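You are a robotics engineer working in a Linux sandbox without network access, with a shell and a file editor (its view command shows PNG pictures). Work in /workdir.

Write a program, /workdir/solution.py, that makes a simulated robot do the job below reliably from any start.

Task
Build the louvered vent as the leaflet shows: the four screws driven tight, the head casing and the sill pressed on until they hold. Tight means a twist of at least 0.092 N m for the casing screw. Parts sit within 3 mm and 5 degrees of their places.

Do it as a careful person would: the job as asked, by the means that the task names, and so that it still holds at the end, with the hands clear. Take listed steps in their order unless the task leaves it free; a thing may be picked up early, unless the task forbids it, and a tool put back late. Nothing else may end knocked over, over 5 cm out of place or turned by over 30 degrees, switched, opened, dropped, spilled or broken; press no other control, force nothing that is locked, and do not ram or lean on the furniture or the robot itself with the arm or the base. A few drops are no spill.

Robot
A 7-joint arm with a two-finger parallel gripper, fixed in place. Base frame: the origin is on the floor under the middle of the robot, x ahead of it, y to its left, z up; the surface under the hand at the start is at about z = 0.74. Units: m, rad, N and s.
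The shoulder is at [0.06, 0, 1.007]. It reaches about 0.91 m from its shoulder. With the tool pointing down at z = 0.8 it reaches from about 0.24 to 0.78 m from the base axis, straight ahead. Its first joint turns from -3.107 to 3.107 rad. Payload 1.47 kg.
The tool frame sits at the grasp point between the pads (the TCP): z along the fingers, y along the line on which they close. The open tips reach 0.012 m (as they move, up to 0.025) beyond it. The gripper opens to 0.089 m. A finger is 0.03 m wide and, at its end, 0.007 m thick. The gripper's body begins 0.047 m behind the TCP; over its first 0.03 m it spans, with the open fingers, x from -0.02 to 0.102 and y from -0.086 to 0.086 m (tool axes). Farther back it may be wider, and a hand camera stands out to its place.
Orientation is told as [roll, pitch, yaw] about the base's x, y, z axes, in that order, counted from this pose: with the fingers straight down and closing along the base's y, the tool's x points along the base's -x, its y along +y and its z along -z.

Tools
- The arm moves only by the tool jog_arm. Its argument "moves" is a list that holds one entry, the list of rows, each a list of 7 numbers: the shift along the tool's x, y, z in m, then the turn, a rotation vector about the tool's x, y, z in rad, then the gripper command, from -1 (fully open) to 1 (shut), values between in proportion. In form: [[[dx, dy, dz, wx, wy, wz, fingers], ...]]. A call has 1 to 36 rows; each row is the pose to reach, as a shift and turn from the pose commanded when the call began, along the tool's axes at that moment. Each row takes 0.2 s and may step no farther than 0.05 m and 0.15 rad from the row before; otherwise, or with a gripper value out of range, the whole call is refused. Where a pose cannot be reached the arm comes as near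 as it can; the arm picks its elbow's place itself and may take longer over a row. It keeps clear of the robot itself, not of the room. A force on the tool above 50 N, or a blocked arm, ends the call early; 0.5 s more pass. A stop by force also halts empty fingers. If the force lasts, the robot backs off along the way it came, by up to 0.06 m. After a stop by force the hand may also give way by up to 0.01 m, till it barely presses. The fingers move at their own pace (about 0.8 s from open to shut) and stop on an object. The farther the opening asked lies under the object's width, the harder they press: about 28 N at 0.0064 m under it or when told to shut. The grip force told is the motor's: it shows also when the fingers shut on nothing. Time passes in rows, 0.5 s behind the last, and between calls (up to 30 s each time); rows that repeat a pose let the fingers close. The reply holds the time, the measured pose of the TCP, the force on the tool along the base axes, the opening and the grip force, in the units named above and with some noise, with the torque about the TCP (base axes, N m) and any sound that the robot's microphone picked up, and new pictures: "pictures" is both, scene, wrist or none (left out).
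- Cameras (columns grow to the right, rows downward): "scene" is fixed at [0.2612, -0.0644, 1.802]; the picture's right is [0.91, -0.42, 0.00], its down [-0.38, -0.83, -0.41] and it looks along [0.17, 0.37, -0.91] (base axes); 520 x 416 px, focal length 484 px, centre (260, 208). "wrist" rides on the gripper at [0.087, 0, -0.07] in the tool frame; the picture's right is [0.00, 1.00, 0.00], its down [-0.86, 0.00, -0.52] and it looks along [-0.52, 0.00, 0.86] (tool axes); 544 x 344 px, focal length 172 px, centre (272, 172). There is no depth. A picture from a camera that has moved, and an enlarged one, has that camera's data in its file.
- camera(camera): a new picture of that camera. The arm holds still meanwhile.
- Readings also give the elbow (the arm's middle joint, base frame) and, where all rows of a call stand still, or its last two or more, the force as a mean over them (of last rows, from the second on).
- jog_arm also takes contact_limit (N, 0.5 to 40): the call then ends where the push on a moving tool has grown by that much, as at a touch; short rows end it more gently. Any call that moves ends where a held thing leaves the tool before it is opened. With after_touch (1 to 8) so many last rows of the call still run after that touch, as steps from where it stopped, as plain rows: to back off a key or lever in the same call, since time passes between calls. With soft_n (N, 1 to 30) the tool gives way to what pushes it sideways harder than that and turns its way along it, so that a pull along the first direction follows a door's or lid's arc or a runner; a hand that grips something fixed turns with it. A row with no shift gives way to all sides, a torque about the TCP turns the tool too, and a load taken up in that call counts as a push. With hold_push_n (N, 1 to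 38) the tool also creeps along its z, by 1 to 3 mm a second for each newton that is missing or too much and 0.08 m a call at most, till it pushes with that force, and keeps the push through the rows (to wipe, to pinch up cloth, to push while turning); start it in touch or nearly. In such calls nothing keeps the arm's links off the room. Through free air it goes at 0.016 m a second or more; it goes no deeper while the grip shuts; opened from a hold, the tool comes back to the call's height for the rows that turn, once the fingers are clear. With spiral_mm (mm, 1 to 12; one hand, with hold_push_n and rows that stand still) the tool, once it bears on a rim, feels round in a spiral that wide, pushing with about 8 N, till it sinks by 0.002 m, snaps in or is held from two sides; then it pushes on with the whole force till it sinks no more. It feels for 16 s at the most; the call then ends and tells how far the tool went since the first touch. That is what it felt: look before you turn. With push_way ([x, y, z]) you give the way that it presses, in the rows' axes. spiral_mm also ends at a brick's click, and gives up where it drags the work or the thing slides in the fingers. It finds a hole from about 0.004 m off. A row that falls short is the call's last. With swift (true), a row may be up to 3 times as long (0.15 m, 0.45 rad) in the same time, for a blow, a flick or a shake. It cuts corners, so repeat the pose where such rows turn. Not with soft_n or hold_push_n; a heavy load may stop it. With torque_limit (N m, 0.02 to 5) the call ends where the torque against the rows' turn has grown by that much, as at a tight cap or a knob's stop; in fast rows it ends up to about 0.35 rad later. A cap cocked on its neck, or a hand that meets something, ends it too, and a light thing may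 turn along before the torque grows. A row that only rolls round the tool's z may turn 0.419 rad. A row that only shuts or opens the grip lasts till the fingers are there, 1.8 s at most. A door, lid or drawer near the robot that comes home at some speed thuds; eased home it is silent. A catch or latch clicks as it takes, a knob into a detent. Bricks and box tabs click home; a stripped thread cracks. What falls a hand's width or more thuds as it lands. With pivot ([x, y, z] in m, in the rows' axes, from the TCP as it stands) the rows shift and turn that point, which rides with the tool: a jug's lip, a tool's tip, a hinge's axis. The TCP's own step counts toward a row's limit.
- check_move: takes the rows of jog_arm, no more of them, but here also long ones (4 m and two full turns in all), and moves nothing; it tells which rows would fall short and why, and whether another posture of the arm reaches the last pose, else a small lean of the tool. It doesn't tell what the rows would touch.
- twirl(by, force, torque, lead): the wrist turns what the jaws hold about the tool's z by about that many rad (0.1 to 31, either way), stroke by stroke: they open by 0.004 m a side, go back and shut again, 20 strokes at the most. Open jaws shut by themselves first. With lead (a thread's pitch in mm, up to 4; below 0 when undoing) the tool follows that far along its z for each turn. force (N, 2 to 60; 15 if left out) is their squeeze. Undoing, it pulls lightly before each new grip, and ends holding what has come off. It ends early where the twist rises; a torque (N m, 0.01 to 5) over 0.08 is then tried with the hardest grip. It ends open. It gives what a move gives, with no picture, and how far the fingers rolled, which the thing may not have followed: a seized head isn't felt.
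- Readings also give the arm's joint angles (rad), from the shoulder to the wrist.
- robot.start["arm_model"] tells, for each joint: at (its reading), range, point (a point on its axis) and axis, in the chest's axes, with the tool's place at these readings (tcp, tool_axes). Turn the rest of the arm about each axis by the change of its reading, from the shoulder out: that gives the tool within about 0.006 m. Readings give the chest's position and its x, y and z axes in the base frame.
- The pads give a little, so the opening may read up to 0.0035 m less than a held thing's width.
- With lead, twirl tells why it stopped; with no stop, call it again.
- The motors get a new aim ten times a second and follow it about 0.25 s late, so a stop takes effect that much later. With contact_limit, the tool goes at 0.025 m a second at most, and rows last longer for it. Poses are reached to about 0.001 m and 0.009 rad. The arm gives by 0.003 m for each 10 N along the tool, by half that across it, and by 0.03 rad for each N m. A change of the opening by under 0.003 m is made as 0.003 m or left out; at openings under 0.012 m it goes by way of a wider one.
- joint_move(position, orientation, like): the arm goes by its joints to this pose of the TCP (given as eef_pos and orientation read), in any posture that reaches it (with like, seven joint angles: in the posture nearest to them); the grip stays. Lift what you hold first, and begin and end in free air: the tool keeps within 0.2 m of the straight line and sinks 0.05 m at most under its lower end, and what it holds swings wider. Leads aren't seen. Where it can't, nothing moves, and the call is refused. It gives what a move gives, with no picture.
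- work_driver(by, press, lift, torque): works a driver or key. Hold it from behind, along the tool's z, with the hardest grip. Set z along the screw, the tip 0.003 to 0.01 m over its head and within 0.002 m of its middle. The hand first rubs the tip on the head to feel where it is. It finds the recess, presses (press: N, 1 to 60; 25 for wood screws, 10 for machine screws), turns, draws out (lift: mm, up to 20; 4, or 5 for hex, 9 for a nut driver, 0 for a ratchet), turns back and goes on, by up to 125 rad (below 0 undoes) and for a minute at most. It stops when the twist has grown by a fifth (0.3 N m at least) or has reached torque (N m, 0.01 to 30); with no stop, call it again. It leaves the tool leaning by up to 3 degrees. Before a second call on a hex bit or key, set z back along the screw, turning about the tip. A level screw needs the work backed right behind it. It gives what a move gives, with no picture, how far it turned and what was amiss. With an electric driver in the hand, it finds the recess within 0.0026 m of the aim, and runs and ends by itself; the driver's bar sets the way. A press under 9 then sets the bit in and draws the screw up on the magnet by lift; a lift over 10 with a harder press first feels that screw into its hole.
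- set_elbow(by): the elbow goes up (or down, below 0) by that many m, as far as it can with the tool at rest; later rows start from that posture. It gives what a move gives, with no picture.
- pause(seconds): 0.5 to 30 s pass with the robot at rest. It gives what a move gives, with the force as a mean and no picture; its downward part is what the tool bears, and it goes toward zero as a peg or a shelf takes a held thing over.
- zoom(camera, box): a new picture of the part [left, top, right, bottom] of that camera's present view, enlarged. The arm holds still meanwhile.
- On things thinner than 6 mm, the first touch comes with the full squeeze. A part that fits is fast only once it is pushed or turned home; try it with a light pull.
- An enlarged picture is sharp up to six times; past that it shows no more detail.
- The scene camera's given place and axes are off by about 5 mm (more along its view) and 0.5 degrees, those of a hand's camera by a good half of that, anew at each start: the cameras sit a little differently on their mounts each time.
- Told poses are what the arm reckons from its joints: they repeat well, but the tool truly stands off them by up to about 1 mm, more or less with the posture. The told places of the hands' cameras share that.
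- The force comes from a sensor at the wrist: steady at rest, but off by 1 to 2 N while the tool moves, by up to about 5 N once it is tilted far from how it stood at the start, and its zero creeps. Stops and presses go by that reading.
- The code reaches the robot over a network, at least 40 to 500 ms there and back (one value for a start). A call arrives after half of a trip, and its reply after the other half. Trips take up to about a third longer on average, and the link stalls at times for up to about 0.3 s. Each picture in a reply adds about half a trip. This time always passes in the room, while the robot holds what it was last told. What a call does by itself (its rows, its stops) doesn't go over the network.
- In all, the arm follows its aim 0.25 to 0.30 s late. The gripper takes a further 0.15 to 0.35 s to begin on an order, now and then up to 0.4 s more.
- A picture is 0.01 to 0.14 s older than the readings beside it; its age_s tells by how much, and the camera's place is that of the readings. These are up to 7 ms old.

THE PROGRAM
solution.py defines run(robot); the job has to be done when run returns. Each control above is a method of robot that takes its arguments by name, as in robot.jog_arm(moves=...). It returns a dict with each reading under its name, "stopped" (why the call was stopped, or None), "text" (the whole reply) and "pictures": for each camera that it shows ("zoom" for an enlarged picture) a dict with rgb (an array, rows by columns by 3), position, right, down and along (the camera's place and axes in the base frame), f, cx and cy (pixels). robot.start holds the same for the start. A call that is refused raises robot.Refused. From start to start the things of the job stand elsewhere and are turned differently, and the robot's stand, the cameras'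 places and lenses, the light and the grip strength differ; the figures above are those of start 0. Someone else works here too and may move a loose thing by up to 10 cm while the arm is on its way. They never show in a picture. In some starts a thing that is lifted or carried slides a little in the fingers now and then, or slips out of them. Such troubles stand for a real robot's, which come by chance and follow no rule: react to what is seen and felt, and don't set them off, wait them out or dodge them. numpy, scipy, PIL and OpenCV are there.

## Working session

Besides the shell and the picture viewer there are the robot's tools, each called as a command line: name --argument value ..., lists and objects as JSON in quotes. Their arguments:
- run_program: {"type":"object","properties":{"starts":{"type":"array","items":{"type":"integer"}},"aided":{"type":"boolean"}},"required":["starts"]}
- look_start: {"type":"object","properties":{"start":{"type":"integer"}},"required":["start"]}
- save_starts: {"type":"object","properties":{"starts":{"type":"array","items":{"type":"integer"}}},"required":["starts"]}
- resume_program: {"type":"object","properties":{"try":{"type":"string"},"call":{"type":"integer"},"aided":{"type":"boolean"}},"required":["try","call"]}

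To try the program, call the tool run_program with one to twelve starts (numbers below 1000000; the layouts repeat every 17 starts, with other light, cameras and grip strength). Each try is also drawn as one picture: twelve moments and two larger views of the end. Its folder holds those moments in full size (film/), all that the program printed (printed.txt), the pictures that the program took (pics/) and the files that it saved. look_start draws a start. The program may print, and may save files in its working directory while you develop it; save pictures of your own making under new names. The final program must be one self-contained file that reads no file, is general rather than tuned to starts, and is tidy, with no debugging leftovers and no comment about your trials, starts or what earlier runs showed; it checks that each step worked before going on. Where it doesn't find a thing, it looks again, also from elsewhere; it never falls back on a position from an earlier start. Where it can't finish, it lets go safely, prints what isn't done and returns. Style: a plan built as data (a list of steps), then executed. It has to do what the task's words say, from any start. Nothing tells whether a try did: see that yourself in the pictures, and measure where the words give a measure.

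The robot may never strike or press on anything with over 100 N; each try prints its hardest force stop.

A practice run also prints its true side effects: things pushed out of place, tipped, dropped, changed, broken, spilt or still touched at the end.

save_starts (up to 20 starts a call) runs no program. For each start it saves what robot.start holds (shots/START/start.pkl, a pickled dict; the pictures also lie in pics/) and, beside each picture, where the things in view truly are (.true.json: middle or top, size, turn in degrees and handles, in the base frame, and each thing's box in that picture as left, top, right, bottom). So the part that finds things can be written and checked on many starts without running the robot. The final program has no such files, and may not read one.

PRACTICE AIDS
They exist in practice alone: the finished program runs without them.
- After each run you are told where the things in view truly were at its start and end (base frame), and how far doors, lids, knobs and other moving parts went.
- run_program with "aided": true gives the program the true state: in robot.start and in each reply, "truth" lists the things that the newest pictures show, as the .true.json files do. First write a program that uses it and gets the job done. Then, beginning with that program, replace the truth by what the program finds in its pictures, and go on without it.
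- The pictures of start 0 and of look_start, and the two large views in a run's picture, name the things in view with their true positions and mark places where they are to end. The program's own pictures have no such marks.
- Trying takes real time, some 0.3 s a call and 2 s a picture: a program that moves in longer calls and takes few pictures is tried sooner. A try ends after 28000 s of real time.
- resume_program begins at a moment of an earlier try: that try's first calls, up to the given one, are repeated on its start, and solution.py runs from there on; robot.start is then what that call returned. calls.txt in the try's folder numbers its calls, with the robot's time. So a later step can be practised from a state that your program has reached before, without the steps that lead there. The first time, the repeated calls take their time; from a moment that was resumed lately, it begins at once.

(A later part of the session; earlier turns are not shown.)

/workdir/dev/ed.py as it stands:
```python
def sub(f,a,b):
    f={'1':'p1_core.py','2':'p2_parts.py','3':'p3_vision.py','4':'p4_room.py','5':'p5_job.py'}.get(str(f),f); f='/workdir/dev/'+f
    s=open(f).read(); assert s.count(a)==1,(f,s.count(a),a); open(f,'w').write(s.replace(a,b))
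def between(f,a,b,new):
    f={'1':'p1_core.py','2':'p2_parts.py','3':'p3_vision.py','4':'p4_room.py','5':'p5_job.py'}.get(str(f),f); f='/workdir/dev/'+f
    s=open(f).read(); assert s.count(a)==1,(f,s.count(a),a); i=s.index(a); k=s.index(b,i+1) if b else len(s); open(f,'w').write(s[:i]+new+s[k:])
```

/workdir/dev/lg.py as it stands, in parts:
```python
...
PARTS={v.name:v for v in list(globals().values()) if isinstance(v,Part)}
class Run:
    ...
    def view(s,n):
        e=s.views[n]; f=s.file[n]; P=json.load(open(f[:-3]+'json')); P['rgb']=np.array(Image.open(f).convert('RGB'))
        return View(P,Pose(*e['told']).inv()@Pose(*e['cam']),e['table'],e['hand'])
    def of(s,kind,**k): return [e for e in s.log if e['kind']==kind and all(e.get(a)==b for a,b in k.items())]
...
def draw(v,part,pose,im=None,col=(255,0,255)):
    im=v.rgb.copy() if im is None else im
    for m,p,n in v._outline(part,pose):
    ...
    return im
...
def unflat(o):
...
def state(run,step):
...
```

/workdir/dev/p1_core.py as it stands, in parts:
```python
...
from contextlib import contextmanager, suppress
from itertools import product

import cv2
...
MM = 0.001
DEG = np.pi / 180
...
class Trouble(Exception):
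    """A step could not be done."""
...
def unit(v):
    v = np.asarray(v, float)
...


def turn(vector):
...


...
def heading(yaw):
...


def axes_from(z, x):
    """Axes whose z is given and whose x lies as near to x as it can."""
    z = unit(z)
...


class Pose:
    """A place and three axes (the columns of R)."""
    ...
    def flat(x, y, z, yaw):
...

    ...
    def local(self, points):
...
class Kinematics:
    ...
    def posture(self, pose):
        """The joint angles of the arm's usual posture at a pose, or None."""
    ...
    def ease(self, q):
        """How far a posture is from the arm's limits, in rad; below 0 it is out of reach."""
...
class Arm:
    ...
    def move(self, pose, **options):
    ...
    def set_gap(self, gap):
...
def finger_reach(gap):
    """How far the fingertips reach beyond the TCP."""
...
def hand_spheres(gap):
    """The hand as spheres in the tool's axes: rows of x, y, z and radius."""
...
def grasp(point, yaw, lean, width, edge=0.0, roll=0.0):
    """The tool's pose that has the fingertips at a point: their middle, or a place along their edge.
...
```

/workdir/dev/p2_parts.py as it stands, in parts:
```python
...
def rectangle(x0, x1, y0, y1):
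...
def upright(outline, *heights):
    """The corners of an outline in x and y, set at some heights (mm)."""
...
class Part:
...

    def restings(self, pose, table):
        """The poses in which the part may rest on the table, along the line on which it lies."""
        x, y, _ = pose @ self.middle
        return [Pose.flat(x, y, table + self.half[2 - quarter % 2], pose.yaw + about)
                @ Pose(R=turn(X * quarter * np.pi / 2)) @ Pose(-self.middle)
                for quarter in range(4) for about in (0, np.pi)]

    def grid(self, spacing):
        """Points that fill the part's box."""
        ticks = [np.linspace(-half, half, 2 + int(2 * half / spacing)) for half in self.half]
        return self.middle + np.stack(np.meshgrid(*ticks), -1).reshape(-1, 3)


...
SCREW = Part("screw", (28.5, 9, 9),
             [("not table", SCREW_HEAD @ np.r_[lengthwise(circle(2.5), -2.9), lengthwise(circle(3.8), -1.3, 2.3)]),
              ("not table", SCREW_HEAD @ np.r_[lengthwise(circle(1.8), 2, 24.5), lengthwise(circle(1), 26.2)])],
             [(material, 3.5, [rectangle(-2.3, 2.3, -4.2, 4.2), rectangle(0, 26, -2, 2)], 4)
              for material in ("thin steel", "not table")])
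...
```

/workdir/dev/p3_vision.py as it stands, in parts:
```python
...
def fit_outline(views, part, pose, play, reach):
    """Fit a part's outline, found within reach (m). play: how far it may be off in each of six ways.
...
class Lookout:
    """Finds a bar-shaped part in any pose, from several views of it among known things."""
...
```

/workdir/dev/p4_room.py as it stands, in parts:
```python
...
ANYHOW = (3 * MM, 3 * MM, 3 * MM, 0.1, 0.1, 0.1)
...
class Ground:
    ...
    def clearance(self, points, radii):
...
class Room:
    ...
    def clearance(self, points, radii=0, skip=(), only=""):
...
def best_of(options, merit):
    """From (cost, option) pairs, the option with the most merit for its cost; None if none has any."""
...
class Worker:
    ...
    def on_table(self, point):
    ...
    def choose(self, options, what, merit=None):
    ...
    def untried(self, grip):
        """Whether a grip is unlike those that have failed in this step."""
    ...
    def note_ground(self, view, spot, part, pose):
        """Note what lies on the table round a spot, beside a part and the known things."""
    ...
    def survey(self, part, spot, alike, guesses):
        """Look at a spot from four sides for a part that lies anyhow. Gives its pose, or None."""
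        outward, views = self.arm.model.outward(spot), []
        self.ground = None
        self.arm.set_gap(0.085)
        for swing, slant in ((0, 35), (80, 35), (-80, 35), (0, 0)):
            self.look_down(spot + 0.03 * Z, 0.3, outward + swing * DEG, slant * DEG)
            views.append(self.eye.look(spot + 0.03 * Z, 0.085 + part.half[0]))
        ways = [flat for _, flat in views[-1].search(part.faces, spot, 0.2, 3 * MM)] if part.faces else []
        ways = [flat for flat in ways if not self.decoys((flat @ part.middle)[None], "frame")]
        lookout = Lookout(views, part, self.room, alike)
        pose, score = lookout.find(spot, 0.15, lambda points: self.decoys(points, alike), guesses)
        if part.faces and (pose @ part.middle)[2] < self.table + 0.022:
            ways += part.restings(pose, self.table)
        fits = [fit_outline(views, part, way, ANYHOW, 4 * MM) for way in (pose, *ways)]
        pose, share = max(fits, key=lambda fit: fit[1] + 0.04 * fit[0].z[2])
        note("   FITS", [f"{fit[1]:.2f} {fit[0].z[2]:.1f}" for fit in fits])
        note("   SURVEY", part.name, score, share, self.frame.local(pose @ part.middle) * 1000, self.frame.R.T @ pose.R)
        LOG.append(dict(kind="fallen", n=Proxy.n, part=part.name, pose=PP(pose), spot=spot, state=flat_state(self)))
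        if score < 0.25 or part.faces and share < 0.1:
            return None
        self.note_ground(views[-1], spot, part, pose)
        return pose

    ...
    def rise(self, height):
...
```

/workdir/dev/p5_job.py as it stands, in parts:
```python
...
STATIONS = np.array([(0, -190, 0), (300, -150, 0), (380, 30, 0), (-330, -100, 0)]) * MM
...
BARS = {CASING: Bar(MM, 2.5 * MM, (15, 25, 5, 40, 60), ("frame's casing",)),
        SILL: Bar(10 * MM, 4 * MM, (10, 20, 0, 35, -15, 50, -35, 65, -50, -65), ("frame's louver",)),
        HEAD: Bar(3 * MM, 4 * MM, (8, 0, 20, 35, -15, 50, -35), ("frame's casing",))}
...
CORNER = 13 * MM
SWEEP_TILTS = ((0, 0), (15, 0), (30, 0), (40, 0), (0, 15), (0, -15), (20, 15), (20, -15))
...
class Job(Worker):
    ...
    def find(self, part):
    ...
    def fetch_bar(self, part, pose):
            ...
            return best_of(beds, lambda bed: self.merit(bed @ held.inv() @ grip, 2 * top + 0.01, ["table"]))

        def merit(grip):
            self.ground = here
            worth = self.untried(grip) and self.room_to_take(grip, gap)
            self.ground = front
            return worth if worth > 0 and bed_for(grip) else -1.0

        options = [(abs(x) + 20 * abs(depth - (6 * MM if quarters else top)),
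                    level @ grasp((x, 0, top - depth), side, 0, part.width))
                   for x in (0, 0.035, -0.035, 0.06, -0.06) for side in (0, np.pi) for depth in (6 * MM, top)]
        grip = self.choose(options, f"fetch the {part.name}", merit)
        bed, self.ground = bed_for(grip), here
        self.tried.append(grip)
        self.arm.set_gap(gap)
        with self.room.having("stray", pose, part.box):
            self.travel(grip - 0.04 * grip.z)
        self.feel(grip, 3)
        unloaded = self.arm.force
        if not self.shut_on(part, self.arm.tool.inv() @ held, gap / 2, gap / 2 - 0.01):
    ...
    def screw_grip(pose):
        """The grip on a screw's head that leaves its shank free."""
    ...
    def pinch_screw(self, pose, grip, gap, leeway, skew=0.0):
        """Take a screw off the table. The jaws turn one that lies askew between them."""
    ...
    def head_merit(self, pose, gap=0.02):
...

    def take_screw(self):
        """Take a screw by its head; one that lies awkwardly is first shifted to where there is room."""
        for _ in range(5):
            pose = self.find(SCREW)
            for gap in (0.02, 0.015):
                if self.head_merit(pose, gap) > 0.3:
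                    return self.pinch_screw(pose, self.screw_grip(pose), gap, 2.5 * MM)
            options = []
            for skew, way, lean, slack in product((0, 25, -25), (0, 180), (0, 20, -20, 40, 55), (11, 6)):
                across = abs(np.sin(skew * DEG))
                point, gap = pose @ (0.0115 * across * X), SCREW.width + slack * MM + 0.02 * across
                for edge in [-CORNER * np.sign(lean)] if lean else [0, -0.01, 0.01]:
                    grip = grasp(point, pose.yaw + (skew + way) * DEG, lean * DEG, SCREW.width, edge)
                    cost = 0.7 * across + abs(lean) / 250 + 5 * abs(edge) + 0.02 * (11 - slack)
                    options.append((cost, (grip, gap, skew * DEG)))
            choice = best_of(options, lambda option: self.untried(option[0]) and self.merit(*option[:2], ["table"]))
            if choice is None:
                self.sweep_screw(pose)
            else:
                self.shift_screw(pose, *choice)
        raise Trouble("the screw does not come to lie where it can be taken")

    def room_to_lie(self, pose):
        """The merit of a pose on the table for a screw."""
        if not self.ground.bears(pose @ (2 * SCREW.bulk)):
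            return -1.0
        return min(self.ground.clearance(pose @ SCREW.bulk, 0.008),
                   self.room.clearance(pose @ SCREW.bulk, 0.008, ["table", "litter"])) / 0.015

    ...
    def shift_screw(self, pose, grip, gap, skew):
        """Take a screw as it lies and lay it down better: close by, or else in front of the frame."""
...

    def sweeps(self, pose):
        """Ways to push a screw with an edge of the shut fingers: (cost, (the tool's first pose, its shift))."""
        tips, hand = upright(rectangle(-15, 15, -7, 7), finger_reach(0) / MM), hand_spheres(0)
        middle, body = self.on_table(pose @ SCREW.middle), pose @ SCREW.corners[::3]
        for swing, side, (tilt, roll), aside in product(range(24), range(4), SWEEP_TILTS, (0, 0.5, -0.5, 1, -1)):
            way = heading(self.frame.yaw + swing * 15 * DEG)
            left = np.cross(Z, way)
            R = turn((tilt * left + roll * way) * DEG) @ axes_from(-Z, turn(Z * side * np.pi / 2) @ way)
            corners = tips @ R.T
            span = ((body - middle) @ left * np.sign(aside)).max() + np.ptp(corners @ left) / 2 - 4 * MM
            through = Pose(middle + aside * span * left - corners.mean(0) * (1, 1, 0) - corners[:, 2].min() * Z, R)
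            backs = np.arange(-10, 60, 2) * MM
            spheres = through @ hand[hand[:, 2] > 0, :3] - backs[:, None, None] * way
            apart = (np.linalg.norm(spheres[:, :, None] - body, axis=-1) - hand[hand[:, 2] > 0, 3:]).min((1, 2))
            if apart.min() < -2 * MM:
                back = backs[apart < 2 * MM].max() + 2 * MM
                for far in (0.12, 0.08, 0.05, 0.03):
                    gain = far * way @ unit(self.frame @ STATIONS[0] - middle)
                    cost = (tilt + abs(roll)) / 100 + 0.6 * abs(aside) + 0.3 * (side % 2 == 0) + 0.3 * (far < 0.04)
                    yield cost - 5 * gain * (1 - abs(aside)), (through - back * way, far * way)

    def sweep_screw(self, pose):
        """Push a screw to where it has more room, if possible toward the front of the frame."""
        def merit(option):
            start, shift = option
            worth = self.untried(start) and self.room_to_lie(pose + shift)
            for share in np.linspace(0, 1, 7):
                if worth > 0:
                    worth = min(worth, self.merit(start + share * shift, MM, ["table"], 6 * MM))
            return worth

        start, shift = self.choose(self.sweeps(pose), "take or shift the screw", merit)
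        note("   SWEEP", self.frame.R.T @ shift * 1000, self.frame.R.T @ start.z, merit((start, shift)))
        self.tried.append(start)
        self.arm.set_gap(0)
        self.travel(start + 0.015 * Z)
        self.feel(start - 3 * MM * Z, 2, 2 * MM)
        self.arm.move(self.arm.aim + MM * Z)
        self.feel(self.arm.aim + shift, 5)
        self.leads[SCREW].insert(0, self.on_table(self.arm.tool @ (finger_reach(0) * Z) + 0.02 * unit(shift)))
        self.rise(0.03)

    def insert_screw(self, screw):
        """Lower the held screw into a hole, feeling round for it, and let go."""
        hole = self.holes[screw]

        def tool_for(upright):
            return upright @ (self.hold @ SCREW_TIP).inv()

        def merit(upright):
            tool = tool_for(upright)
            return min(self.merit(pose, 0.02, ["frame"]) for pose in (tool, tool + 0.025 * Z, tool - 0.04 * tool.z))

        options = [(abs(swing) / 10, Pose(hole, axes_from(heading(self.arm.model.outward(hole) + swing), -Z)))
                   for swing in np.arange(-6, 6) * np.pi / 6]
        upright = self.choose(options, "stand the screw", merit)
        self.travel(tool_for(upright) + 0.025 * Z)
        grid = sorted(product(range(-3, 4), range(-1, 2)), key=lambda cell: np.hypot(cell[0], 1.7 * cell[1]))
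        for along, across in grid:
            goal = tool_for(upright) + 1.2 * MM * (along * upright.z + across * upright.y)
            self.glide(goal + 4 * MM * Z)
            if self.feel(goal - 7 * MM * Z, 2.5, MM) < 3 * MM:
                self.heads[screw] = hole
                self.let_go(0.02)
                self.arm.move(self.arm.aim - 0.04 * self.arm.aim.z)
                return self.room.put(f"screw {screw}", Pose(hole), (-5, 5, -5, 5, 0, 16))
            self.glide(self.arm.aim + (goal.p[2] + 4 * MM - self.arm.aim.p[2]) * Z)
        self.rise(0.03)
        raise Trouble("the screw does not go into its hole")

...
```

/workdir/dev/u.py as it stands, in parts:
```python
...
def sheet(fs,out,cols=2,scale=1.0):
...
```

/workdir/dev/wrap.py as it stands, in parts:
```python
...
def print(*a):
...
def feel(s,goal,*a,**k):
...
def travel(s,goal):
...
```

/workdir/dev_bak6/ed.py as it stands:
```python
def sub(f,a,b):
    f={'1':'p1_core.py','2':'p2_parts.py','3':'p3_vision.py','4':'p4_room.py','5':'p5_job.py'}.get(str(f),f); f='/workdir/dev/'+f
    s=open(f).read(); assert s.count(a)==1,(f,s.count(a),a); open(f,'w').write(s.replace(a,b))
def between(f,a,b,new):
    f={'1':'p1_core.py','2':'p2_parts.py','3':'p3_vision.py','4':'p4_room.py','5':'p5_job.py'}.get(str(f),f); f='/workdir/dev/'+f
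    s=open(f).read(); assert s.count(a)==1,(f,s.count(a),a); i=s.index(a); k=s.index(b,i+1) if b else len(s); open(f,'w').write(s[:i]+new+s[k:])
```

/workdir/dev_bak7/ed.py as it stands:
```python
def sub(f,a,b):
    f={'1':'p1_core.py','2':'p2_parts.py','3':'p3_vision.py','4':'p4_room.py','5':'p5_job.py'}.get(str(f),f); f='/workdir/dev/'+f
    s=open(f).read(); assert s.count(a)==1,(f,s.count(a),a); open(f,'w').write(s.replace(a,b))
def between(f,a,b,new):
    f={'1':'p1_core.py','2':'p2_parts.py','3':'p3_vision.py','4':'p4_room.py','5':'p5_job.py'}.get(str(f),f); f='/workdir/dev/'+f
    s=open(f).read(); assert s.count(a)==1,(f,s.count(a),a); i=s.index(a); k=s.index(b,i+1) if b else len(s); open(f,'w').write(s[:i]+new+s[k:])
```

```bash
cd /workdir/dev; cat lg.py; cat fl.py | head -60; grep -l fallen t*.py; sed -n 325,345p p3_vision.py
```

```text
import sys,glob,json,pickle,time; sys.path.insert(0,'/workdir/dev')
from u import *
for f in sorted(glob.glob('/workdir/dev/p[0-9]_*.py')): exec(open(f).read())
np.set_printoptions(precision=1,suppress=True,linewidth=200)
PARTS={v.name:v for v in list(globals().values()) if isinstance(v,Part)}
class Run:
    def __init__(s,name):
        s.d=sorted(glob.glob(f'/workdir/runs/{name}*'),key=len)[0]; s.log,s.saved=pickle.load(open(s.d+'/log.pkl','rb'))
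        fs=sorted([f for f in glob.glob(s.d+'/pics/*.png') if not f.split('/')[-1].startswith('000')],key=lambda f:int(f.split('/')[-1].split('_')[0]))
        vs=[e for e in s.log if e['kind']=='view']; s.file=dict(zip([e['n'] for e in vs],fs[len(fs)-len(vs):])); s.views={e['n']:e for e in vs}
    def view(s,n):
        e=s.views[n]; f=s.file[n]; P=json.load(open(f[:-3]+'json')); P['rgb']=np.array(Image.open(f).convert('RGB'))
        return View(P,Pose(*e['told']).inv()@Pose(*e['cam']),e['table'],e['hand'])
    def of(s,kind,**k): return [e for e in s.log if e['kind']==kind and all(e.get(a)==b for a,b in k.items())]
    def truth(s,n,name): return [t for t in s.views[n]['truth'] or [] if name in t['name']]
    def pic(s,n):
        v=s.view(n); im=v.rgb.copy()
        for e in s.log:
            if e['n']!=n: continue
            if e['kind']=='fit':
                draw(v,PARTS[e['part']],Pose(*e['out']),im); cv2.putText(im,'%.2f'%e['share'],(4,34),0,0.5,(255,255,0),1)
            if e['kind']=='hole' and e['pixel'] is not None: cv2.drawMarker(im,tuple(np.int32(e['pixel']+0.5)),(255,0,255),0,7)
            if e['kind']=='search':
                for a,p in e['found']:
                    q=np.int32(v.project(Pose(*p)@(e['faces'][0][1]*MM*Z))); cv2.circle(im,tuple(q),9,(255,0,255),1); cv2.putText(im,'%.2f'%a,tuple(q+8),0,0.4,(255,255,0),1)
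        cv2.putText(im,f"{n} {s.views[n]['step']}",(4,16),0,0.5,(255,255,0),1)
        return im
def draw(v,part,pose,im=None,col=(255,0,255)):
    im=v.rgb.copy() if im is None else im
    for m,p,n in v._outline(part,pose):
        for q in v.project(pose@p): cv2.circle(im,(int(round(q[0])),int(round(q[1]))),0,col,-1)
    return im
if __name__=='__main__' and len(sys.argv)>2:
    import os
    ims=[]
    for a in sys.argv[2:]:
        if '_' in a: r=Run(a)
        elif '-' in a: lo,hi=map(int,a.split('-')); ims+=[r.pic(n) for n in r.views if lo<=n<=hi]
        else: ims.append(r.pic(int(a)))
    sheet(ims,'/workdir/pics/a.png',int(sys.argv[1]),float(os.environ.get('S',1)))
def unflat(o):
    if isinstance(o,list): return [unflat(v) for v in o]
    if isinstance(o,tuple):
        if o[0]=='#part': return globals()[o[1]]
        if o[0]=='#robot': return None
        if o[0]=='#dd': return defaultdict(list,{unflat(k):unflat(v) for k,v in o[1]})
        if o[0]=='#dict': return {unflat(k):unflat(v) for k,v in o[1]}
        if o[0]=='#tuple': return tuple(unflat(v) for v in o[1])
        x=object.__new__(globals()[o[1]]); x.__dict__.update({k:unflat(v) for k,v in o[2].items()}); return x
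    return o
def state(run,step):
    j=unflat(Run(run).saved[step][1]); j.eye.arm=j.arm; return j
def why(j,pose,gap,skip=()):
    q=j.arm.model.posture(pose)
    if q is None: return 'unreachable'
    pts,rad=j._spheres(pose,q,gap); names=[n for n in j.room.things if not n.startswith(tuple(skip))]
    c={n:j.room.clearance(pts,rad,[m for m in j.room.things if not n.startswith(m)]) for n in names}
    n=min(c,key=c.get); return f'ease {j.arm.model.ease(q):.2f} {n} {c[n]*1000:.0f} q {q}'
__name__='x'; exec(open('/workdir/dev/lg.py').read())
ims=[]
for name in sys.argv[2:]:
    r=Run(name)
    for e in r.of('fallen')[:int(sys.argv[1])]:
        im=draw(r.view(e['n']),PARTS[e['part']],Pose(*e['pose']),col=(0,255,255)); cv2.putText(im,f"{name} {e['n']}",(4,16),0,0.5,(255,255,0),1); ims.append(im)
sheet(ims,'/workdir/pics/a.png',3,0.7)
t40.py
        random = np.random.default_rng()
        centres = spot + random.uniform((-span, -span, 0), (span, span, 0.09), (30000, 3))
        turns = Rotation.from_quat(random.normal(size=(30000, 4))).as_matrix()
        best = np.argsort(barred(centres) - self.scores(centres, turns))[:500]
        centres = np.array([*centres[best], *(pose @ self.part.middle for pose in guesses)])
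        turns = np.array([*turns[best], *(pose.R for pose in guesses)])
        arms = np.linalg.norm(self.part.half * (1 - np.eye(3)), axis=1)
        for count, step in zip(np.geomspace(len(centres), 8, 45).astype(int), np.geomspace(0.015, 0.0005, 45)):
            change = random.normal(size=(len(centres), 16, 6)) * (random.random((len(centres), 16, 6)) < 0.6) * step
            change[:, 0] = 0
            spins = Rotation.from_rotvec(change[..., 3:].reshape(-1, 3) / arms).as_matrix().reshape(-1, 16, 3, 3)
            centres, turns = centres[:, None] + change[..., :3], turns[:, None] @ spins
            places = centres.reshape(-1, 3)
            scores = (self.scores(places, turns.reshape(-1, 3, 3)) - barred(places)).reshape(-1, 16)
            rows = np.argsort(-scores.max(1))[:count]
            centres, turns = centres[rows, scores[rows].argmax(1)], turns[rows, scores[rows].argmax(1)]
        return Pose(centres[0], turns[0]) @ Pose(-self.part.middle), scores.max()


class Eye:
    """The camera on the hand."""
```

```bash
cd /workdir/dev; cat > t63.py <<'E'
__name__='x'; exec(open('/workdir/dev/lg.py').read())
r=Run('088_start101'); ims=[]
for e in r.of('fallen')[:4]:
    ns=[n for n in r.views if n<=e['n']][-4:]
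    for n in ns:
        im=draw(r.view(n),PARTS[e['part']],Pose(*e['pose']),col=(255,0,255)); cv2.putText(im,f"{n}",(4,16),0,0.5,(255,255,0),1); ims.append(im)
sheet([ims[k] for k in (0,1,2,3,4,5,6,7,12,13,14,15)],'/workdir/pics/a.png',4,0.9)
E
python3 t63.py
```

```text
(no output)
```

View /workdir/pics/a.png

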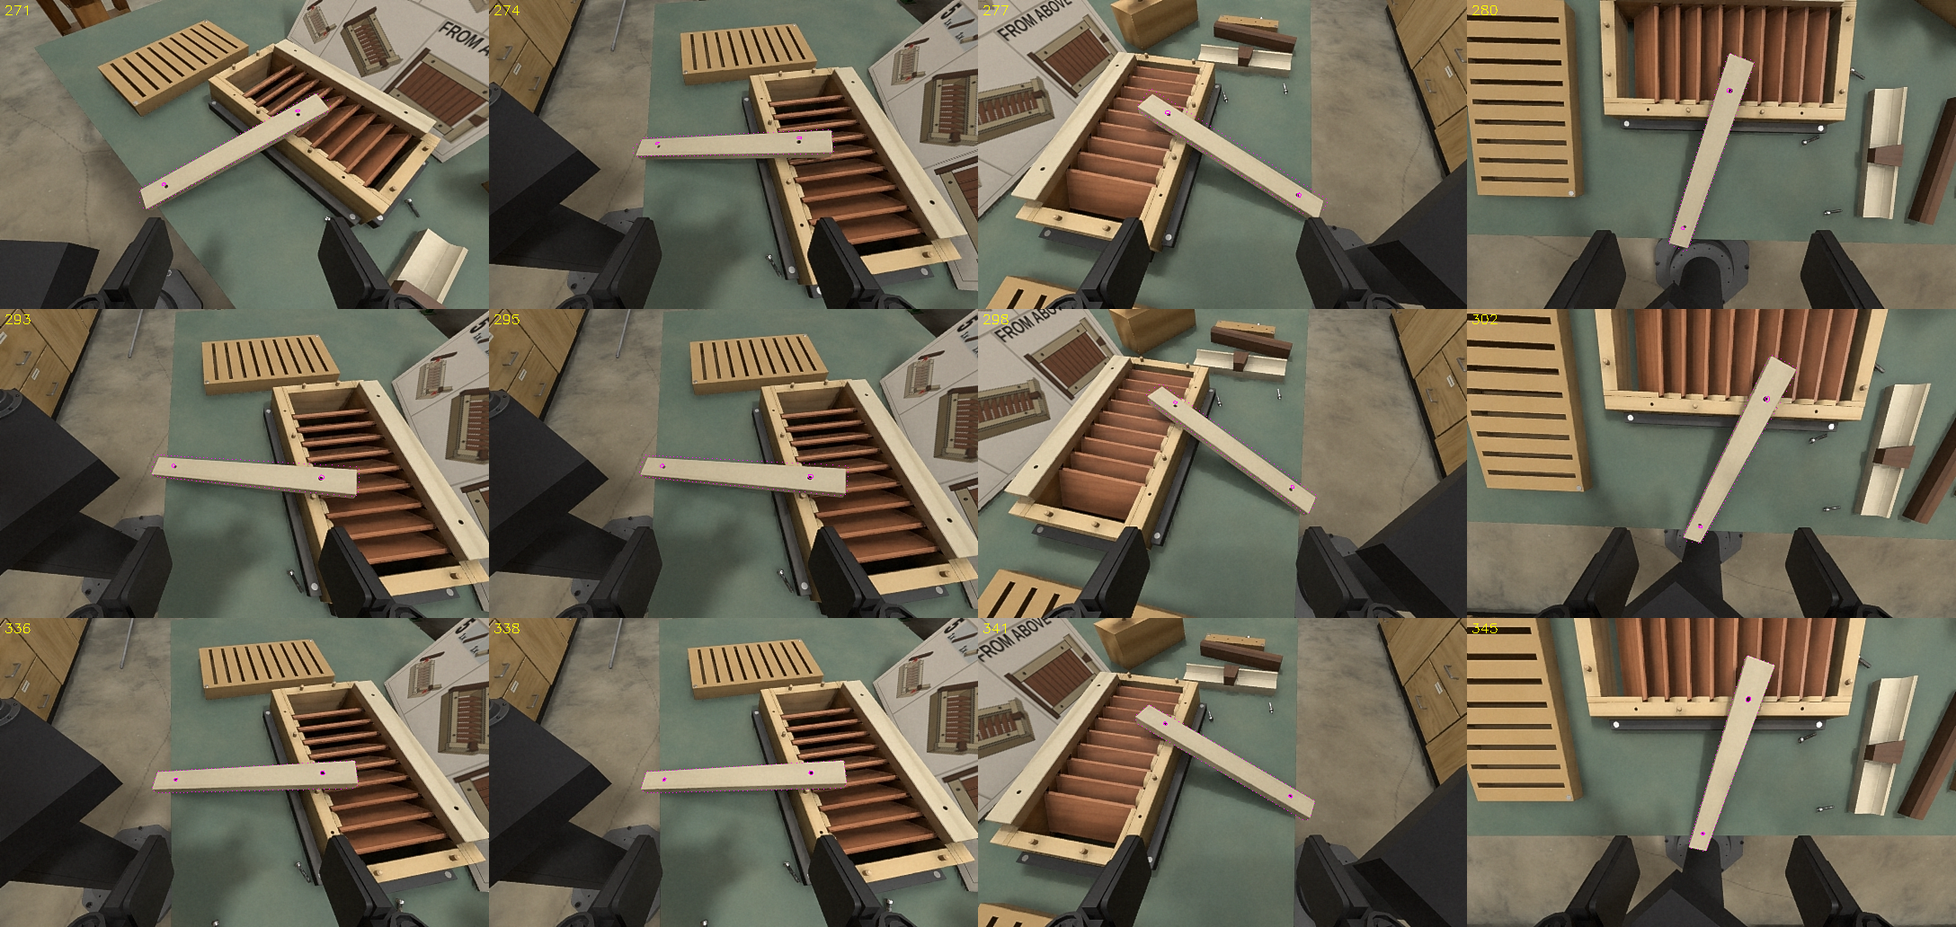

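```bash
cd /workdir/dev; cat > t64.py <<'E'
__name__='x'; exec(open('/workdir/dev/lg.py').read())
import sys
for name in sys.argv[1:]:
  r=Run(name)
  for e in r.of('fallen'):
    part=PARTS[e['part']]
    if not part.faces: continue
    j=unflat(e['state']); pose=Pose(*e['pose'])
    if (pose@part.middle)[2]<j.table+0.022: continue
    views=[r.view(n) for n in [n for n in r.views if n<=e['n']][-4:]]
    Lookout(views,part,j.room,BARS[part].alike)
    def show(tag,way):
        p,s=fit_outline(views,part,way,ANYHOW,4*MM); lv=axes_from(Z-p.x*p.x[2],p.x)
        print('  ',tag,'%.2f'%s,j.frame.local(p@part.middle)*1000,'roll %.0f'%np.degrees(np.arctan2(p.z@lv[:,1],p.z@lv[:,2])),'pitch %.0f'%np.degrees(np.arcsin(p.x[2])))
    print(name,e['n'],part.name); show('as is',pose)
    for low in (0,5,10):
        for flip in part.flips[:2]:
            show(f'level -{low}',Pose(pose@part.middle-low*MM*Z,axes_from(Z-pose.x*pose.x[2],pose.x))@Pose(-part.middle)@flip)
E
python3 t64.py 088_start101
```

```text
088_start101 280 side casing
   as is 0.42 [ -25.9 -149.6   44.6] roll 16 pitch 14
   level -0 0.65 [ -25.9 -148.2   38.9] roll -4 pitch 14
   level -0 0.65 [ -25.9 -148.2   38.9] roll 4 pitch -14
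   level -5 0.65 [ -25.9 -148.2   38.9] roll -4 pitch 14
   level -5 0.65 [ -25.9 -148.2   38.9] roll 4 pitch -14
   level -10 0.65 [ -25.9 -148.2   38.9] roll -4 pitch 14
   level -10 0.65 [ -25.9 -148.2   38.9] roll 4 pitch -14
088_start101 302 side casing
   as is 0.55 [  -3.4 -158.9   41.5] roll -13 pitch 14
   level -0 0.55 [  -3.4 -158.9   41.5] roll -13 pitch 14
   level -0 0.55 [  -3.4 -158.9   41.5] roll 13 pitch -14
   level -5 0.55 [  -3.4 -158.9   41.5] roll -13 pitch 14
   level -5 0.55 [  -3.4 -158.9   41.5] roll 13 pitch -14
   level -10 0.66 [  -3.7 -158.3   36.5] roll -5 pitch 14
   level -10 0.66 [  -3.7 -158.3   36.5] roll 5 pitch -14
088_start101 324 side casing
   as is 0.43 [  -8.4 -157.9   42.6] roll -16 pitch -14
   level -0 0.63 [  -8.3 -156.2   36.9] roll 4 pitch -14
   level -0 0.63 [  -8.3 -156.2   36.9] roll -4 pitch 14
   level -5 0.63 [  -8.3 -156.2   36.9] roll 4 pitch -14
   level -5 0.63 [  -8.3 -156.2   36.9] roll -4 pitch 14
   level -10 0.63 [  -8.3 -156.2   36.9] roll 4 pitch -14
   level -10 0.63 [  -8.3 -156.2   36.9] roll -4 pitch 14
088_start101 345 side casing
   as is 0.64 [   6.  -162.4   35.6] roll -4 pitch 14
   level -0 0.64 [   6.  -162.4   35.7] roll -4 pitch 14
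   level -0 0.64 [   6.  -162.4   35.7] roll 4 pitch -14
   level -5 0.64 [   6.  -162.4   35.6] roll -4 pitch 14
   level -5 0.64 [   6.  -162.4   35.6] roll 4 pitch -14
   level -10 0.64 [   6.  -162.4   35.6] roll -4 pitch 14
   level -10 0.64 [   6.  -162.4   35.6] roll 4 pitch -14
```

```bash
cd /workdir/dev; cat > e_.py <<'E'
from ed import *
between(2,"    def restings(self","    def grid(self",'''    def restings(self, pose, table):
        """The poses in which the part may rest along the line on which it lies: on the table, or propped up."""
        middle = pose @ self.middle
        for quarter, about in product(range(4), (0, np.pi)):
            if middle[2] < table + 0.022:
                level = Pose.flat(*middle[:2], table + self.half[2 - quarter % 2], pose.yaw)
            else:
                level = Pose(middle - 0.01 * Z, axes_from(Z - pose.x * pose.x[2], pose.x))
            yield level @ Pose(R=turn(Z * about) @ turn(X * quarter * np.pi / 2)) @ Pose(-self.middle)

''')
sub(4,"        if part.faces and (pose @ part.middle)[2] < self.table + 0.022:\n","        if part.faces:\n")
sub(5,'''        options = [(abs(x) + 20 * abs(depth - (6 * MM if quarters else top)),
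                    level @ grasp((x, 0, top - depth), side, 0, part.width))
                   for x in (0, 0.035, -0.035, 0.06, -0.06) for side in (0, np.pi) for depth in (6 * MM, top)]
''','''        depths = (6 * MM, top) if quarters else (2 * top - 2 * MM, top, 6 * MM)
        options = [(abs(x) + 0.2 * rank, level @ grasp((x, 0, top - depth), side, 0, part.width))
                   for x in (0, 0.035, -0.035, 0.06, -0.06) for side in (0, np.pi) for rank, depth in enumerate(depths)]
''')
between(5,"    def take_screw(self):","    def room_to_lie(",'''    def any_screw_grip(self, pose):
        """The best grip, opening and skew for taking a screw as it lies, or None."""
        options = []
        for skew, way, lean, slack in product((0, 25, -25), (0, 180), (0, 20, -20, 40, 55), (11, 6)):
            across = abs(np.sin(skew * DEG))
            point, gap = pose @ (0.0115 * across * X), SCREW.width + slack * MM + 0.02 * across
            for edge in [-CORNER * np.sign(lean)] if lean else [0, -0.01, 0.01]:
                grip = grasp(point, pose.yaw + (skew + way) * DEG, lean * DEG, SCREW.width, edge)
                cost = 0.7 * across + abs(lean) / 250 + 5 * abs(edge) + 0.02 * (11 - slack)
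                options.append((cost, (grip, gap, skew * DEG)))
        return best_of(options, lambda option: self.untried(option[0]) and self.merit(*option[:2], ["table"]))

    def take_screw(self):
        """Take a screw by its head; one that lies awkwardly is first shifted to where there is room."""
        for _ in range(6):
            pose = self.find(SCREW)
            for gap in (0.02, 0.015):
                if self.head_merit(pose, gap) > 0.3:
                    return self.pinch_screw(pose, self.screw_grip(pose), gap, 2.5 * MM)
            choice = self.any_screw_grip(pose)
            if choice is None:
                self.sweep_screw(pose)
            else:
                self.shift_screw(pose, *choice)
        raise Trouble("the screw does not come to lie where it can be taken")

''')
between(5,"    def sweeps(self, pose):","    def insert_screw(",'''    def sweeps(self, pose):
        """Ways to push a screw with an edge of the shut fingers.

        Each is (cost, (the tool's first pose, its shift, the screw's shift)); a glancing push moves the screw less.
        """
        tips, hand = upright(rectangle(-15, 15, -7, 7), finger_reach(0) / MM), hand_spheres(0)
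        middle, body = self.on_table(pose @ SCREW.middle), pose @ SCREW.corners[::3]
        for swing, side, (tilt, roll), aside in product(range(24), range(4), SWEEP_TILTS, (0, 0.5, -0.5, 1, -1)):
            way = heading(self.frame.yaw + swing * 15 * DEG)
            left = np.cross(Z, way)
            R = turn((tilt * left + roll * way) * DEG) @ axes_from(-Z, turn(Z * side * np.pi / 2) @ way)
            corners = tips @ R.T
            span = ((body - middle) @ left * np.sign(aside)).max() + np.ptp(corners @ left) / 2 - 4 * MM
            through = Pose(middle + aside * span * left - corners.mean(0) * (1, 1, 0) - corners[:, 2].min() * Z, R)
            backs = np.arange(-10, 60, 2) * MM
            spheres = through @ hand[hand[:, 2] > 0, :3] - backs[:, None, None] * way
            apart = (np.linalg.norm(spheres[:, :, None] - body, axis=-1) - hand[hand[:, 2] > 0, 3:]).min((1, 2))
            if apart.min() < -2 * MM:
                back = backs[apart < 2 * MM].max() + 2 * MM
                for far in (0.12, 0.08, 0.05, 0.03):
                    moved = 0 * way if aside else far * way
                    cost = (tilt + abs(roll)) / 100 + 0.6 * abs(aside) + 0.3 * (side % 2 == 0) + 0.3 * (far < 0.04)
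                    yield cost - 2 * moved @ unit(self.frame @ STATIONS[0] - middle), (
                        through - back * way, far * way, tuple(moved))

    def sweep_screw(self, pose):
        """Push a screw to where it can be taken, or at least to where it has more room."""
        @cache
        def prospect(moved):
            choice = self.any_screw_grip(pose + moved)
            if choice:
                return 0.7 + 0.3 * self.merit(*choice[:2], ["table"])
            return min(0.4, 10 * self.room.clearance((pose + moved) @ SCREW.bulk, 0, ["table", "litter"]))

        def merit(option):
            start, shift, moved = option
            worth = self.untried(start) and self.room_to_lie(pose + shift)
            for share in np.linspace(0, 1, 7):
                if worth > 0:
                    worth = min(worth, self.merit(start + share * shift, MM, ["table"], 6 * MM))
            return worth > 0 and worth ** 0.25 * prospect(moved)

        start, shift, moved = self.choose(self.sweeps(pose), "take or shift the screw", merit)
        note("   SWEEP", self.frame.R.T @ shift * 1000, self.frame.R.T @ start.z, merit((start, shift, moved)))
        self.tried.append(start)
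        self.arm.set_gap(0)
        self.travel(start + 0.015 * Z)
        self.feel(start - 3 * MM * Z, 2, 2 * MM)
        self.arm.move(self.arm.aim + MM * Z)
        self.feel(self.arm.aim + shift, 5)
        self.leads[SCREW].insert(0, self.on_table(self.arm.tool @ (finger_reach(0) * Z) + 0.02 * unit(shift)))
        self.rise(0.03)

''')
sub(1,"from itertools import product\n","from functools import cache\nfrom itertools import product\n")
E
python3 e_.py; cat > t65.py <<'E'
__name__='x'; exec(open('/workdir/dev/lg.py').read())
note=print
r=Run('088_start106'); j=state('088_start106','stand screw 4'); j.tried=[]
class Done(Exception): pass
def stop(*a): raise Done
j.arm.set_gap=stop
def trial(n,pose=None):
    e=[e for e in r.of('fit') if e['n']==n]; seen=Pose(*max(e,key=lambda e:e['share'])['out'])
    j.note_ground(r.view(n+1),seen.p,SCREW,seen); pose=seen if pose is None else j.frame@Pose.flat(pose[0]*MM,pose[1]*MM,0,pose[2]*DEG)
    j.tried=[]; t=time.time(); print('screw',j.frame.local(pose.p)*1000,'yaw %.0f'%np.degrees(pose.yaw-j.frame.yaw),'grip',j.any_screw_grip(pose) is not None)
    try: j.sweep_screw(pose)
    except Done: print('  start',j.frame.local(j.tried[0].p)*1000,'ease %.2f'%j.arm.model.ease(j.arm.model.posture(j.tried[0])))
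    except Trouble as x: print('  ',x)
    print('  took %.1f'%(time.time()-t))
print({k:(j.frame.local(v[0].p)*1000,np.degrees(v[0].yaw-j.frame.yaw)) for k,v in j.room.things.items() if k in('stand','hand driver')})
trial(396); trial(426); trial(426,(420,90,-60)); trial(426,(412,65,-60)); trial(436,(404,52,-60))
E
python3 t65.py
```

```text
{'stand': (array([253. ,  50.7,   4.1]), np.float64(0.10337490457138725)), 'hand driver': (array([333.6,  50.8,   4.1]), np.float64(85.10337490457137))}
screw [439.3 135.9   0. ] yaw -70 grip False
   SWEEP [ -0. -50.   0.] [ 0.   0.6 -0.8] 0.37058806155204943
  start [460.4 109.   23.7] ease 0.26
  took 10.6
screw [437.9 102.5   0. ] yaw -81 grip False
   SWEEP [ -0. -80.   0.] [ 0.   0.5 -0.9] 0.8564459395545378
  start [439.7 112.6  25.2] ease 0.19
  took 5.2
screw [420.  90.   0.] yaw -60 grip False
   SWEEP [ -0. -50.   0.] [ 0.   0.5 -0.9] 0.8985654060055216
  start [425.8  99.5  25.2] ease 0.43
  took 5.0
screw [412.  65.   0.] yaw -60 grip False
   SWEEP [ 20.7 -77.3   0. ] [-0.2  0.6 -0.8] 0.5924837529661122
  start [412.6  74.3  23.7] ease 0.56
  took 9.0
screw [404.  52.   0.] yaw -60 grip False
   SWEEP [ -0. -50.   0.] [ 0.   0.3 -1. ] 0.037858950617730175
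  start [419.3  59.5  26. ] ease 0.41
  took 12.1
```

```bash
cd /workdir && ls && ls dev | head -100 && wc -l dev/p?_*.py && grep -n "def sweep" -A75 dev/p5_job.py | head -220
```

```text
dev
dev_bak1
dev_bak2
dev_bak3
dev_bak4
dev_bak5
dev_bak6
dev_bak7
final_087.py
pics
runs
shots
solution.py
start0
base0.py
cal0.npy
data.py
dbg.py
dv.sh
e1.py
e10.py
e11.py
e12.py
e13.py
e14.py
e15.py
e2.py
e3.py
e4.py
e5.py
e6.py
e7.py
e8.py
e9.py
e_.py
ed.py
fl.py
kin.py
lg.py
lib.py
mk.py
off.py
p1_core.py
p2_parts.py
p3_vision.py
p4_old.txt
p4_room.py
p5_job.py
sh.py
sl.py
t1.py
t10.py
t11.py
t12.py
t13.py
t14.py
t15.py
t16.py
t17.py
t18.py
t19.py
t2.py
t20.py
t21.py
t22.py
t23.py
t24.py
t25.py
t26.py
t27.py
t28.py
t29.py
t3.py
t30.py
t31.py
t32.py
t33.py
t34.py
t35.py
t36.py
t37.py
t38.py
t39.py
t4.py
t40.py
t41.py
t42.py
t43.py
t44.py
t45.py
t46.py
t47.py
t48.py
t49.py
t5.py
t50.py
t51.py
t52.py
t53.py
t54.py
t55.py
t56.py
t57.py
t58.py
t6.py
t60.py
t61.py
t62.py
t63.py
t64.py
t65.py
t7.py
t8.py
t9.py
   338 dev/p1_core.py
   146 dev/p2_parts.py
   409 dev/p3_vision.py
   441 dev/p4_room.py
  1043 dev/p5_job.py
  2377 total
704:    def sweeps(self, pose):
705-        """Ways to push a screw with an edge of the shut fingers.
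706-
707-        Each is (cost, (the tool's first pose, its shift, the screw's shift)); a glancing push moves the screw less.
708-        """
709-        tips, hand = upright(rectangle(-15, 15, -7, 7), finger_reach(0) / MM), hand_spheres(0)
710-        middle, body = self.on_table(pose @ SCREW.middle), pose @ SCREW.corners[::3]
711-        for swing, side, (tilt, roll), aside in product(range(24), range(4), SWEEP_TILTS, (0, 0.5, -0.5, 1, -1)):
712-            way = heading(self.frame.yaw + swing * 15 * DEG)
713-            left = np.cross(Z, way)
714-            R = turn((tilt * left + roll * way) * DEG) @ axes_from(-Z, turn(Z * side * np.pi / 2) @ way)
715-            corners = tips @ R.T
716-            span = ((body - middle) @ left * np.sign(aside)).max() + np.ptp(corners @ left) / 2 - 4 * MM
717-            through = Pose(middle + aside * span * left - corners.mean(0) * (1, 1, 0) - corners[:, 2].min() * Z, R)
718-            backs = np.arange(-10, 60, 2) * MM
719-            spheres = through @ hand[hand[:, 2] > 0, :3] - backs[:, None, None] * way
720-            apart = (np.linalg.norm(spheres[:, :, None] - body, axis=-1) - hand[hand[:, 2] > 0, 3:]).min((1, 2))
721-            if apart.min() < -2 * MM:
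722-                back = backs[apart < 2 * MM].max() + 2 * MM
723-                for far in (0.12, 0.08, 0.05, 0.03):
724-                    moved = 0 * way if aside else far * way
725-                    cost = (tilt + abs(roll)) / 100 + 0.6 * abs(aside) + 0.3 * (side % 2 == 0) + 0.3 * (far < 0.04)
726-                    yield cost - 2 * moved @ unit(self.frame @ STATIONS[0] - middle), (
727-                        through - back * way, far * way, tuple(moved))
728-
729:    def sweep_screw(self, pose):
730-        """Push a screw to where it can be taken, or at least to where it has more room."""
731-        @cache
732-        def prospect(moved):
733-            choice = self.any_screw_grip(pose + moved)
734-            if choice:
735-                return 0.7 + 0.3 * self.merit(*choice[:2], ["table"])
736-            return min(0.4, 10 * self.room.clearance((pose + moved) @ SCREW.bulk, 0, ["table", "litter"]))
737-
738-        def merit(option):
739-            start, shift, moved = option
740-            worth = self.untried(start) and self.room_to_lie(pose + shift)
741-            for share in np.linspace(0, 1, 7):
742-                if worth > 0:
743-                    worth = min(worth, self.merit(start + share * shift, MM, ["table"], 6 * MM))
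744-            return worth > 0 and worth ** 0.25 * prospect(moved)
745-
746-        start, shift, moved = self.choose(self.sweeps(pose), "take or shift the screw", merit)
747-        note("   SWEEP", self.frame.R.T @ shift * 1000, self.frame.R.T @ start.z, merit((start, shift, moved)))
748-        self.tried.append(start)
749-        self.arm.set_gap(0)
750-        self.travel(start + 0.015 * Z)
751-        self.feel(start - 3 * MM * Z, 2, 2 * MM)
752-        self.arm.move(self.arm.aim + MM * Z)
753-        self.feel(self.arm.aim + shift, 5)
754-        self.leads[SCREW].insert(0, self.on_table(self.arm.tool @ (finger_reach(0) * Z) + 0.02 * unit(shift)))
755-        self.rise(0.03)
756-
757-    def insert_screw(self, screw):
758-        """Lower the held screw into a hole, feeling round for it, and let go."""
759-        hole = self.holes[screw]
760-
761-        def tool_for(upright):
762-            return upright @ (self.hold @ SCREW_TIP).inv()
763-
764-        def merit(upright):
765-            tool = tool_for(upright)
766-            return min(self.merit(pose, 0.02, ["frame"]) for pose in (tool, tool + 0.025 * Z, tool - 0.04 * tool.z))
767-
768-        options = [(abs(swing) / 10, Pose(hole, axes_from(heading(self.arm.model.outward(hole) + swing), -Z)))
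769-                   for swing in np.arange(-6, 6) * np.pi / 6]
770-        upright = self.choose(options, "stand the screw", merit)
771-        self.travel(tool_for(upright) + 0.025 * Z)
772-        grid = sorted(product(range(-3, 4), range(-1, 2)), key=lambda cell: np.hypot(cell[0], 1.7 * cell[1]))
773-        for along, across in grid:
774-            goal = tool_for(upright) + 1.2 * MM * (along * upright.z + across * upright.y)
775-            self.glide(goal + 4 * MM * Z)
776-            if self.feel(goal - 7 * MM * Z, 2.5, MM) < 3 * MM:
777-                self.heads[screw] = hole
778-                self.let_go(0.02)
779-                self.arm.move(self.arm.aim - 0.04 * self.arm.aim.z)
780-                return self.room.put(f"screw {screw}", Pose(hole), (-5, 5, -5, 5, 0, 16))
781-            self.glide(self.arm.aim + (goal.p[2] + 4 * MM - self.arm.aim.p[2]) * Z)
782-        self.rise(0.03)
783-        raise Trouble("the screw does not go into its hole")
784-
785-    def stand_screw(self, screw):
786-        if screw not in self.heads:
787-            if self.part is not SCREW:
788-                self.take_screw()
789-            self.insert_screw(screw)
790-        hole = self.holes[screw]
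791-        top = hole + SCREW_STANDS * Z
792-        for swing, slant, least in ((0, 0, 0.6), (1, 0.15, 0.5), (-1, 0.15, 0.4)):
793-            self.look_down(top, 0.2, self.arm.model.outward(top) + swing, slant)
794-            head, share = self.eye.look(top).fit(STANDING_HEAD, Pose(hole), (2 * MM, 2 * MM, 0, 0, 0, 0), 2 * MM)
795-            if share > least:
796-                self.heads[screw] = head.p
797-                return
798-        del self.heads[screw]
799-        self.room.drop(f"screw {screw}")
800-        self.lose(SCREW, hole)
801-        raise Trouble("the screw does not stand in its hole")
802-
803-    def take_driver(self):
804-        self.find_driver()
```

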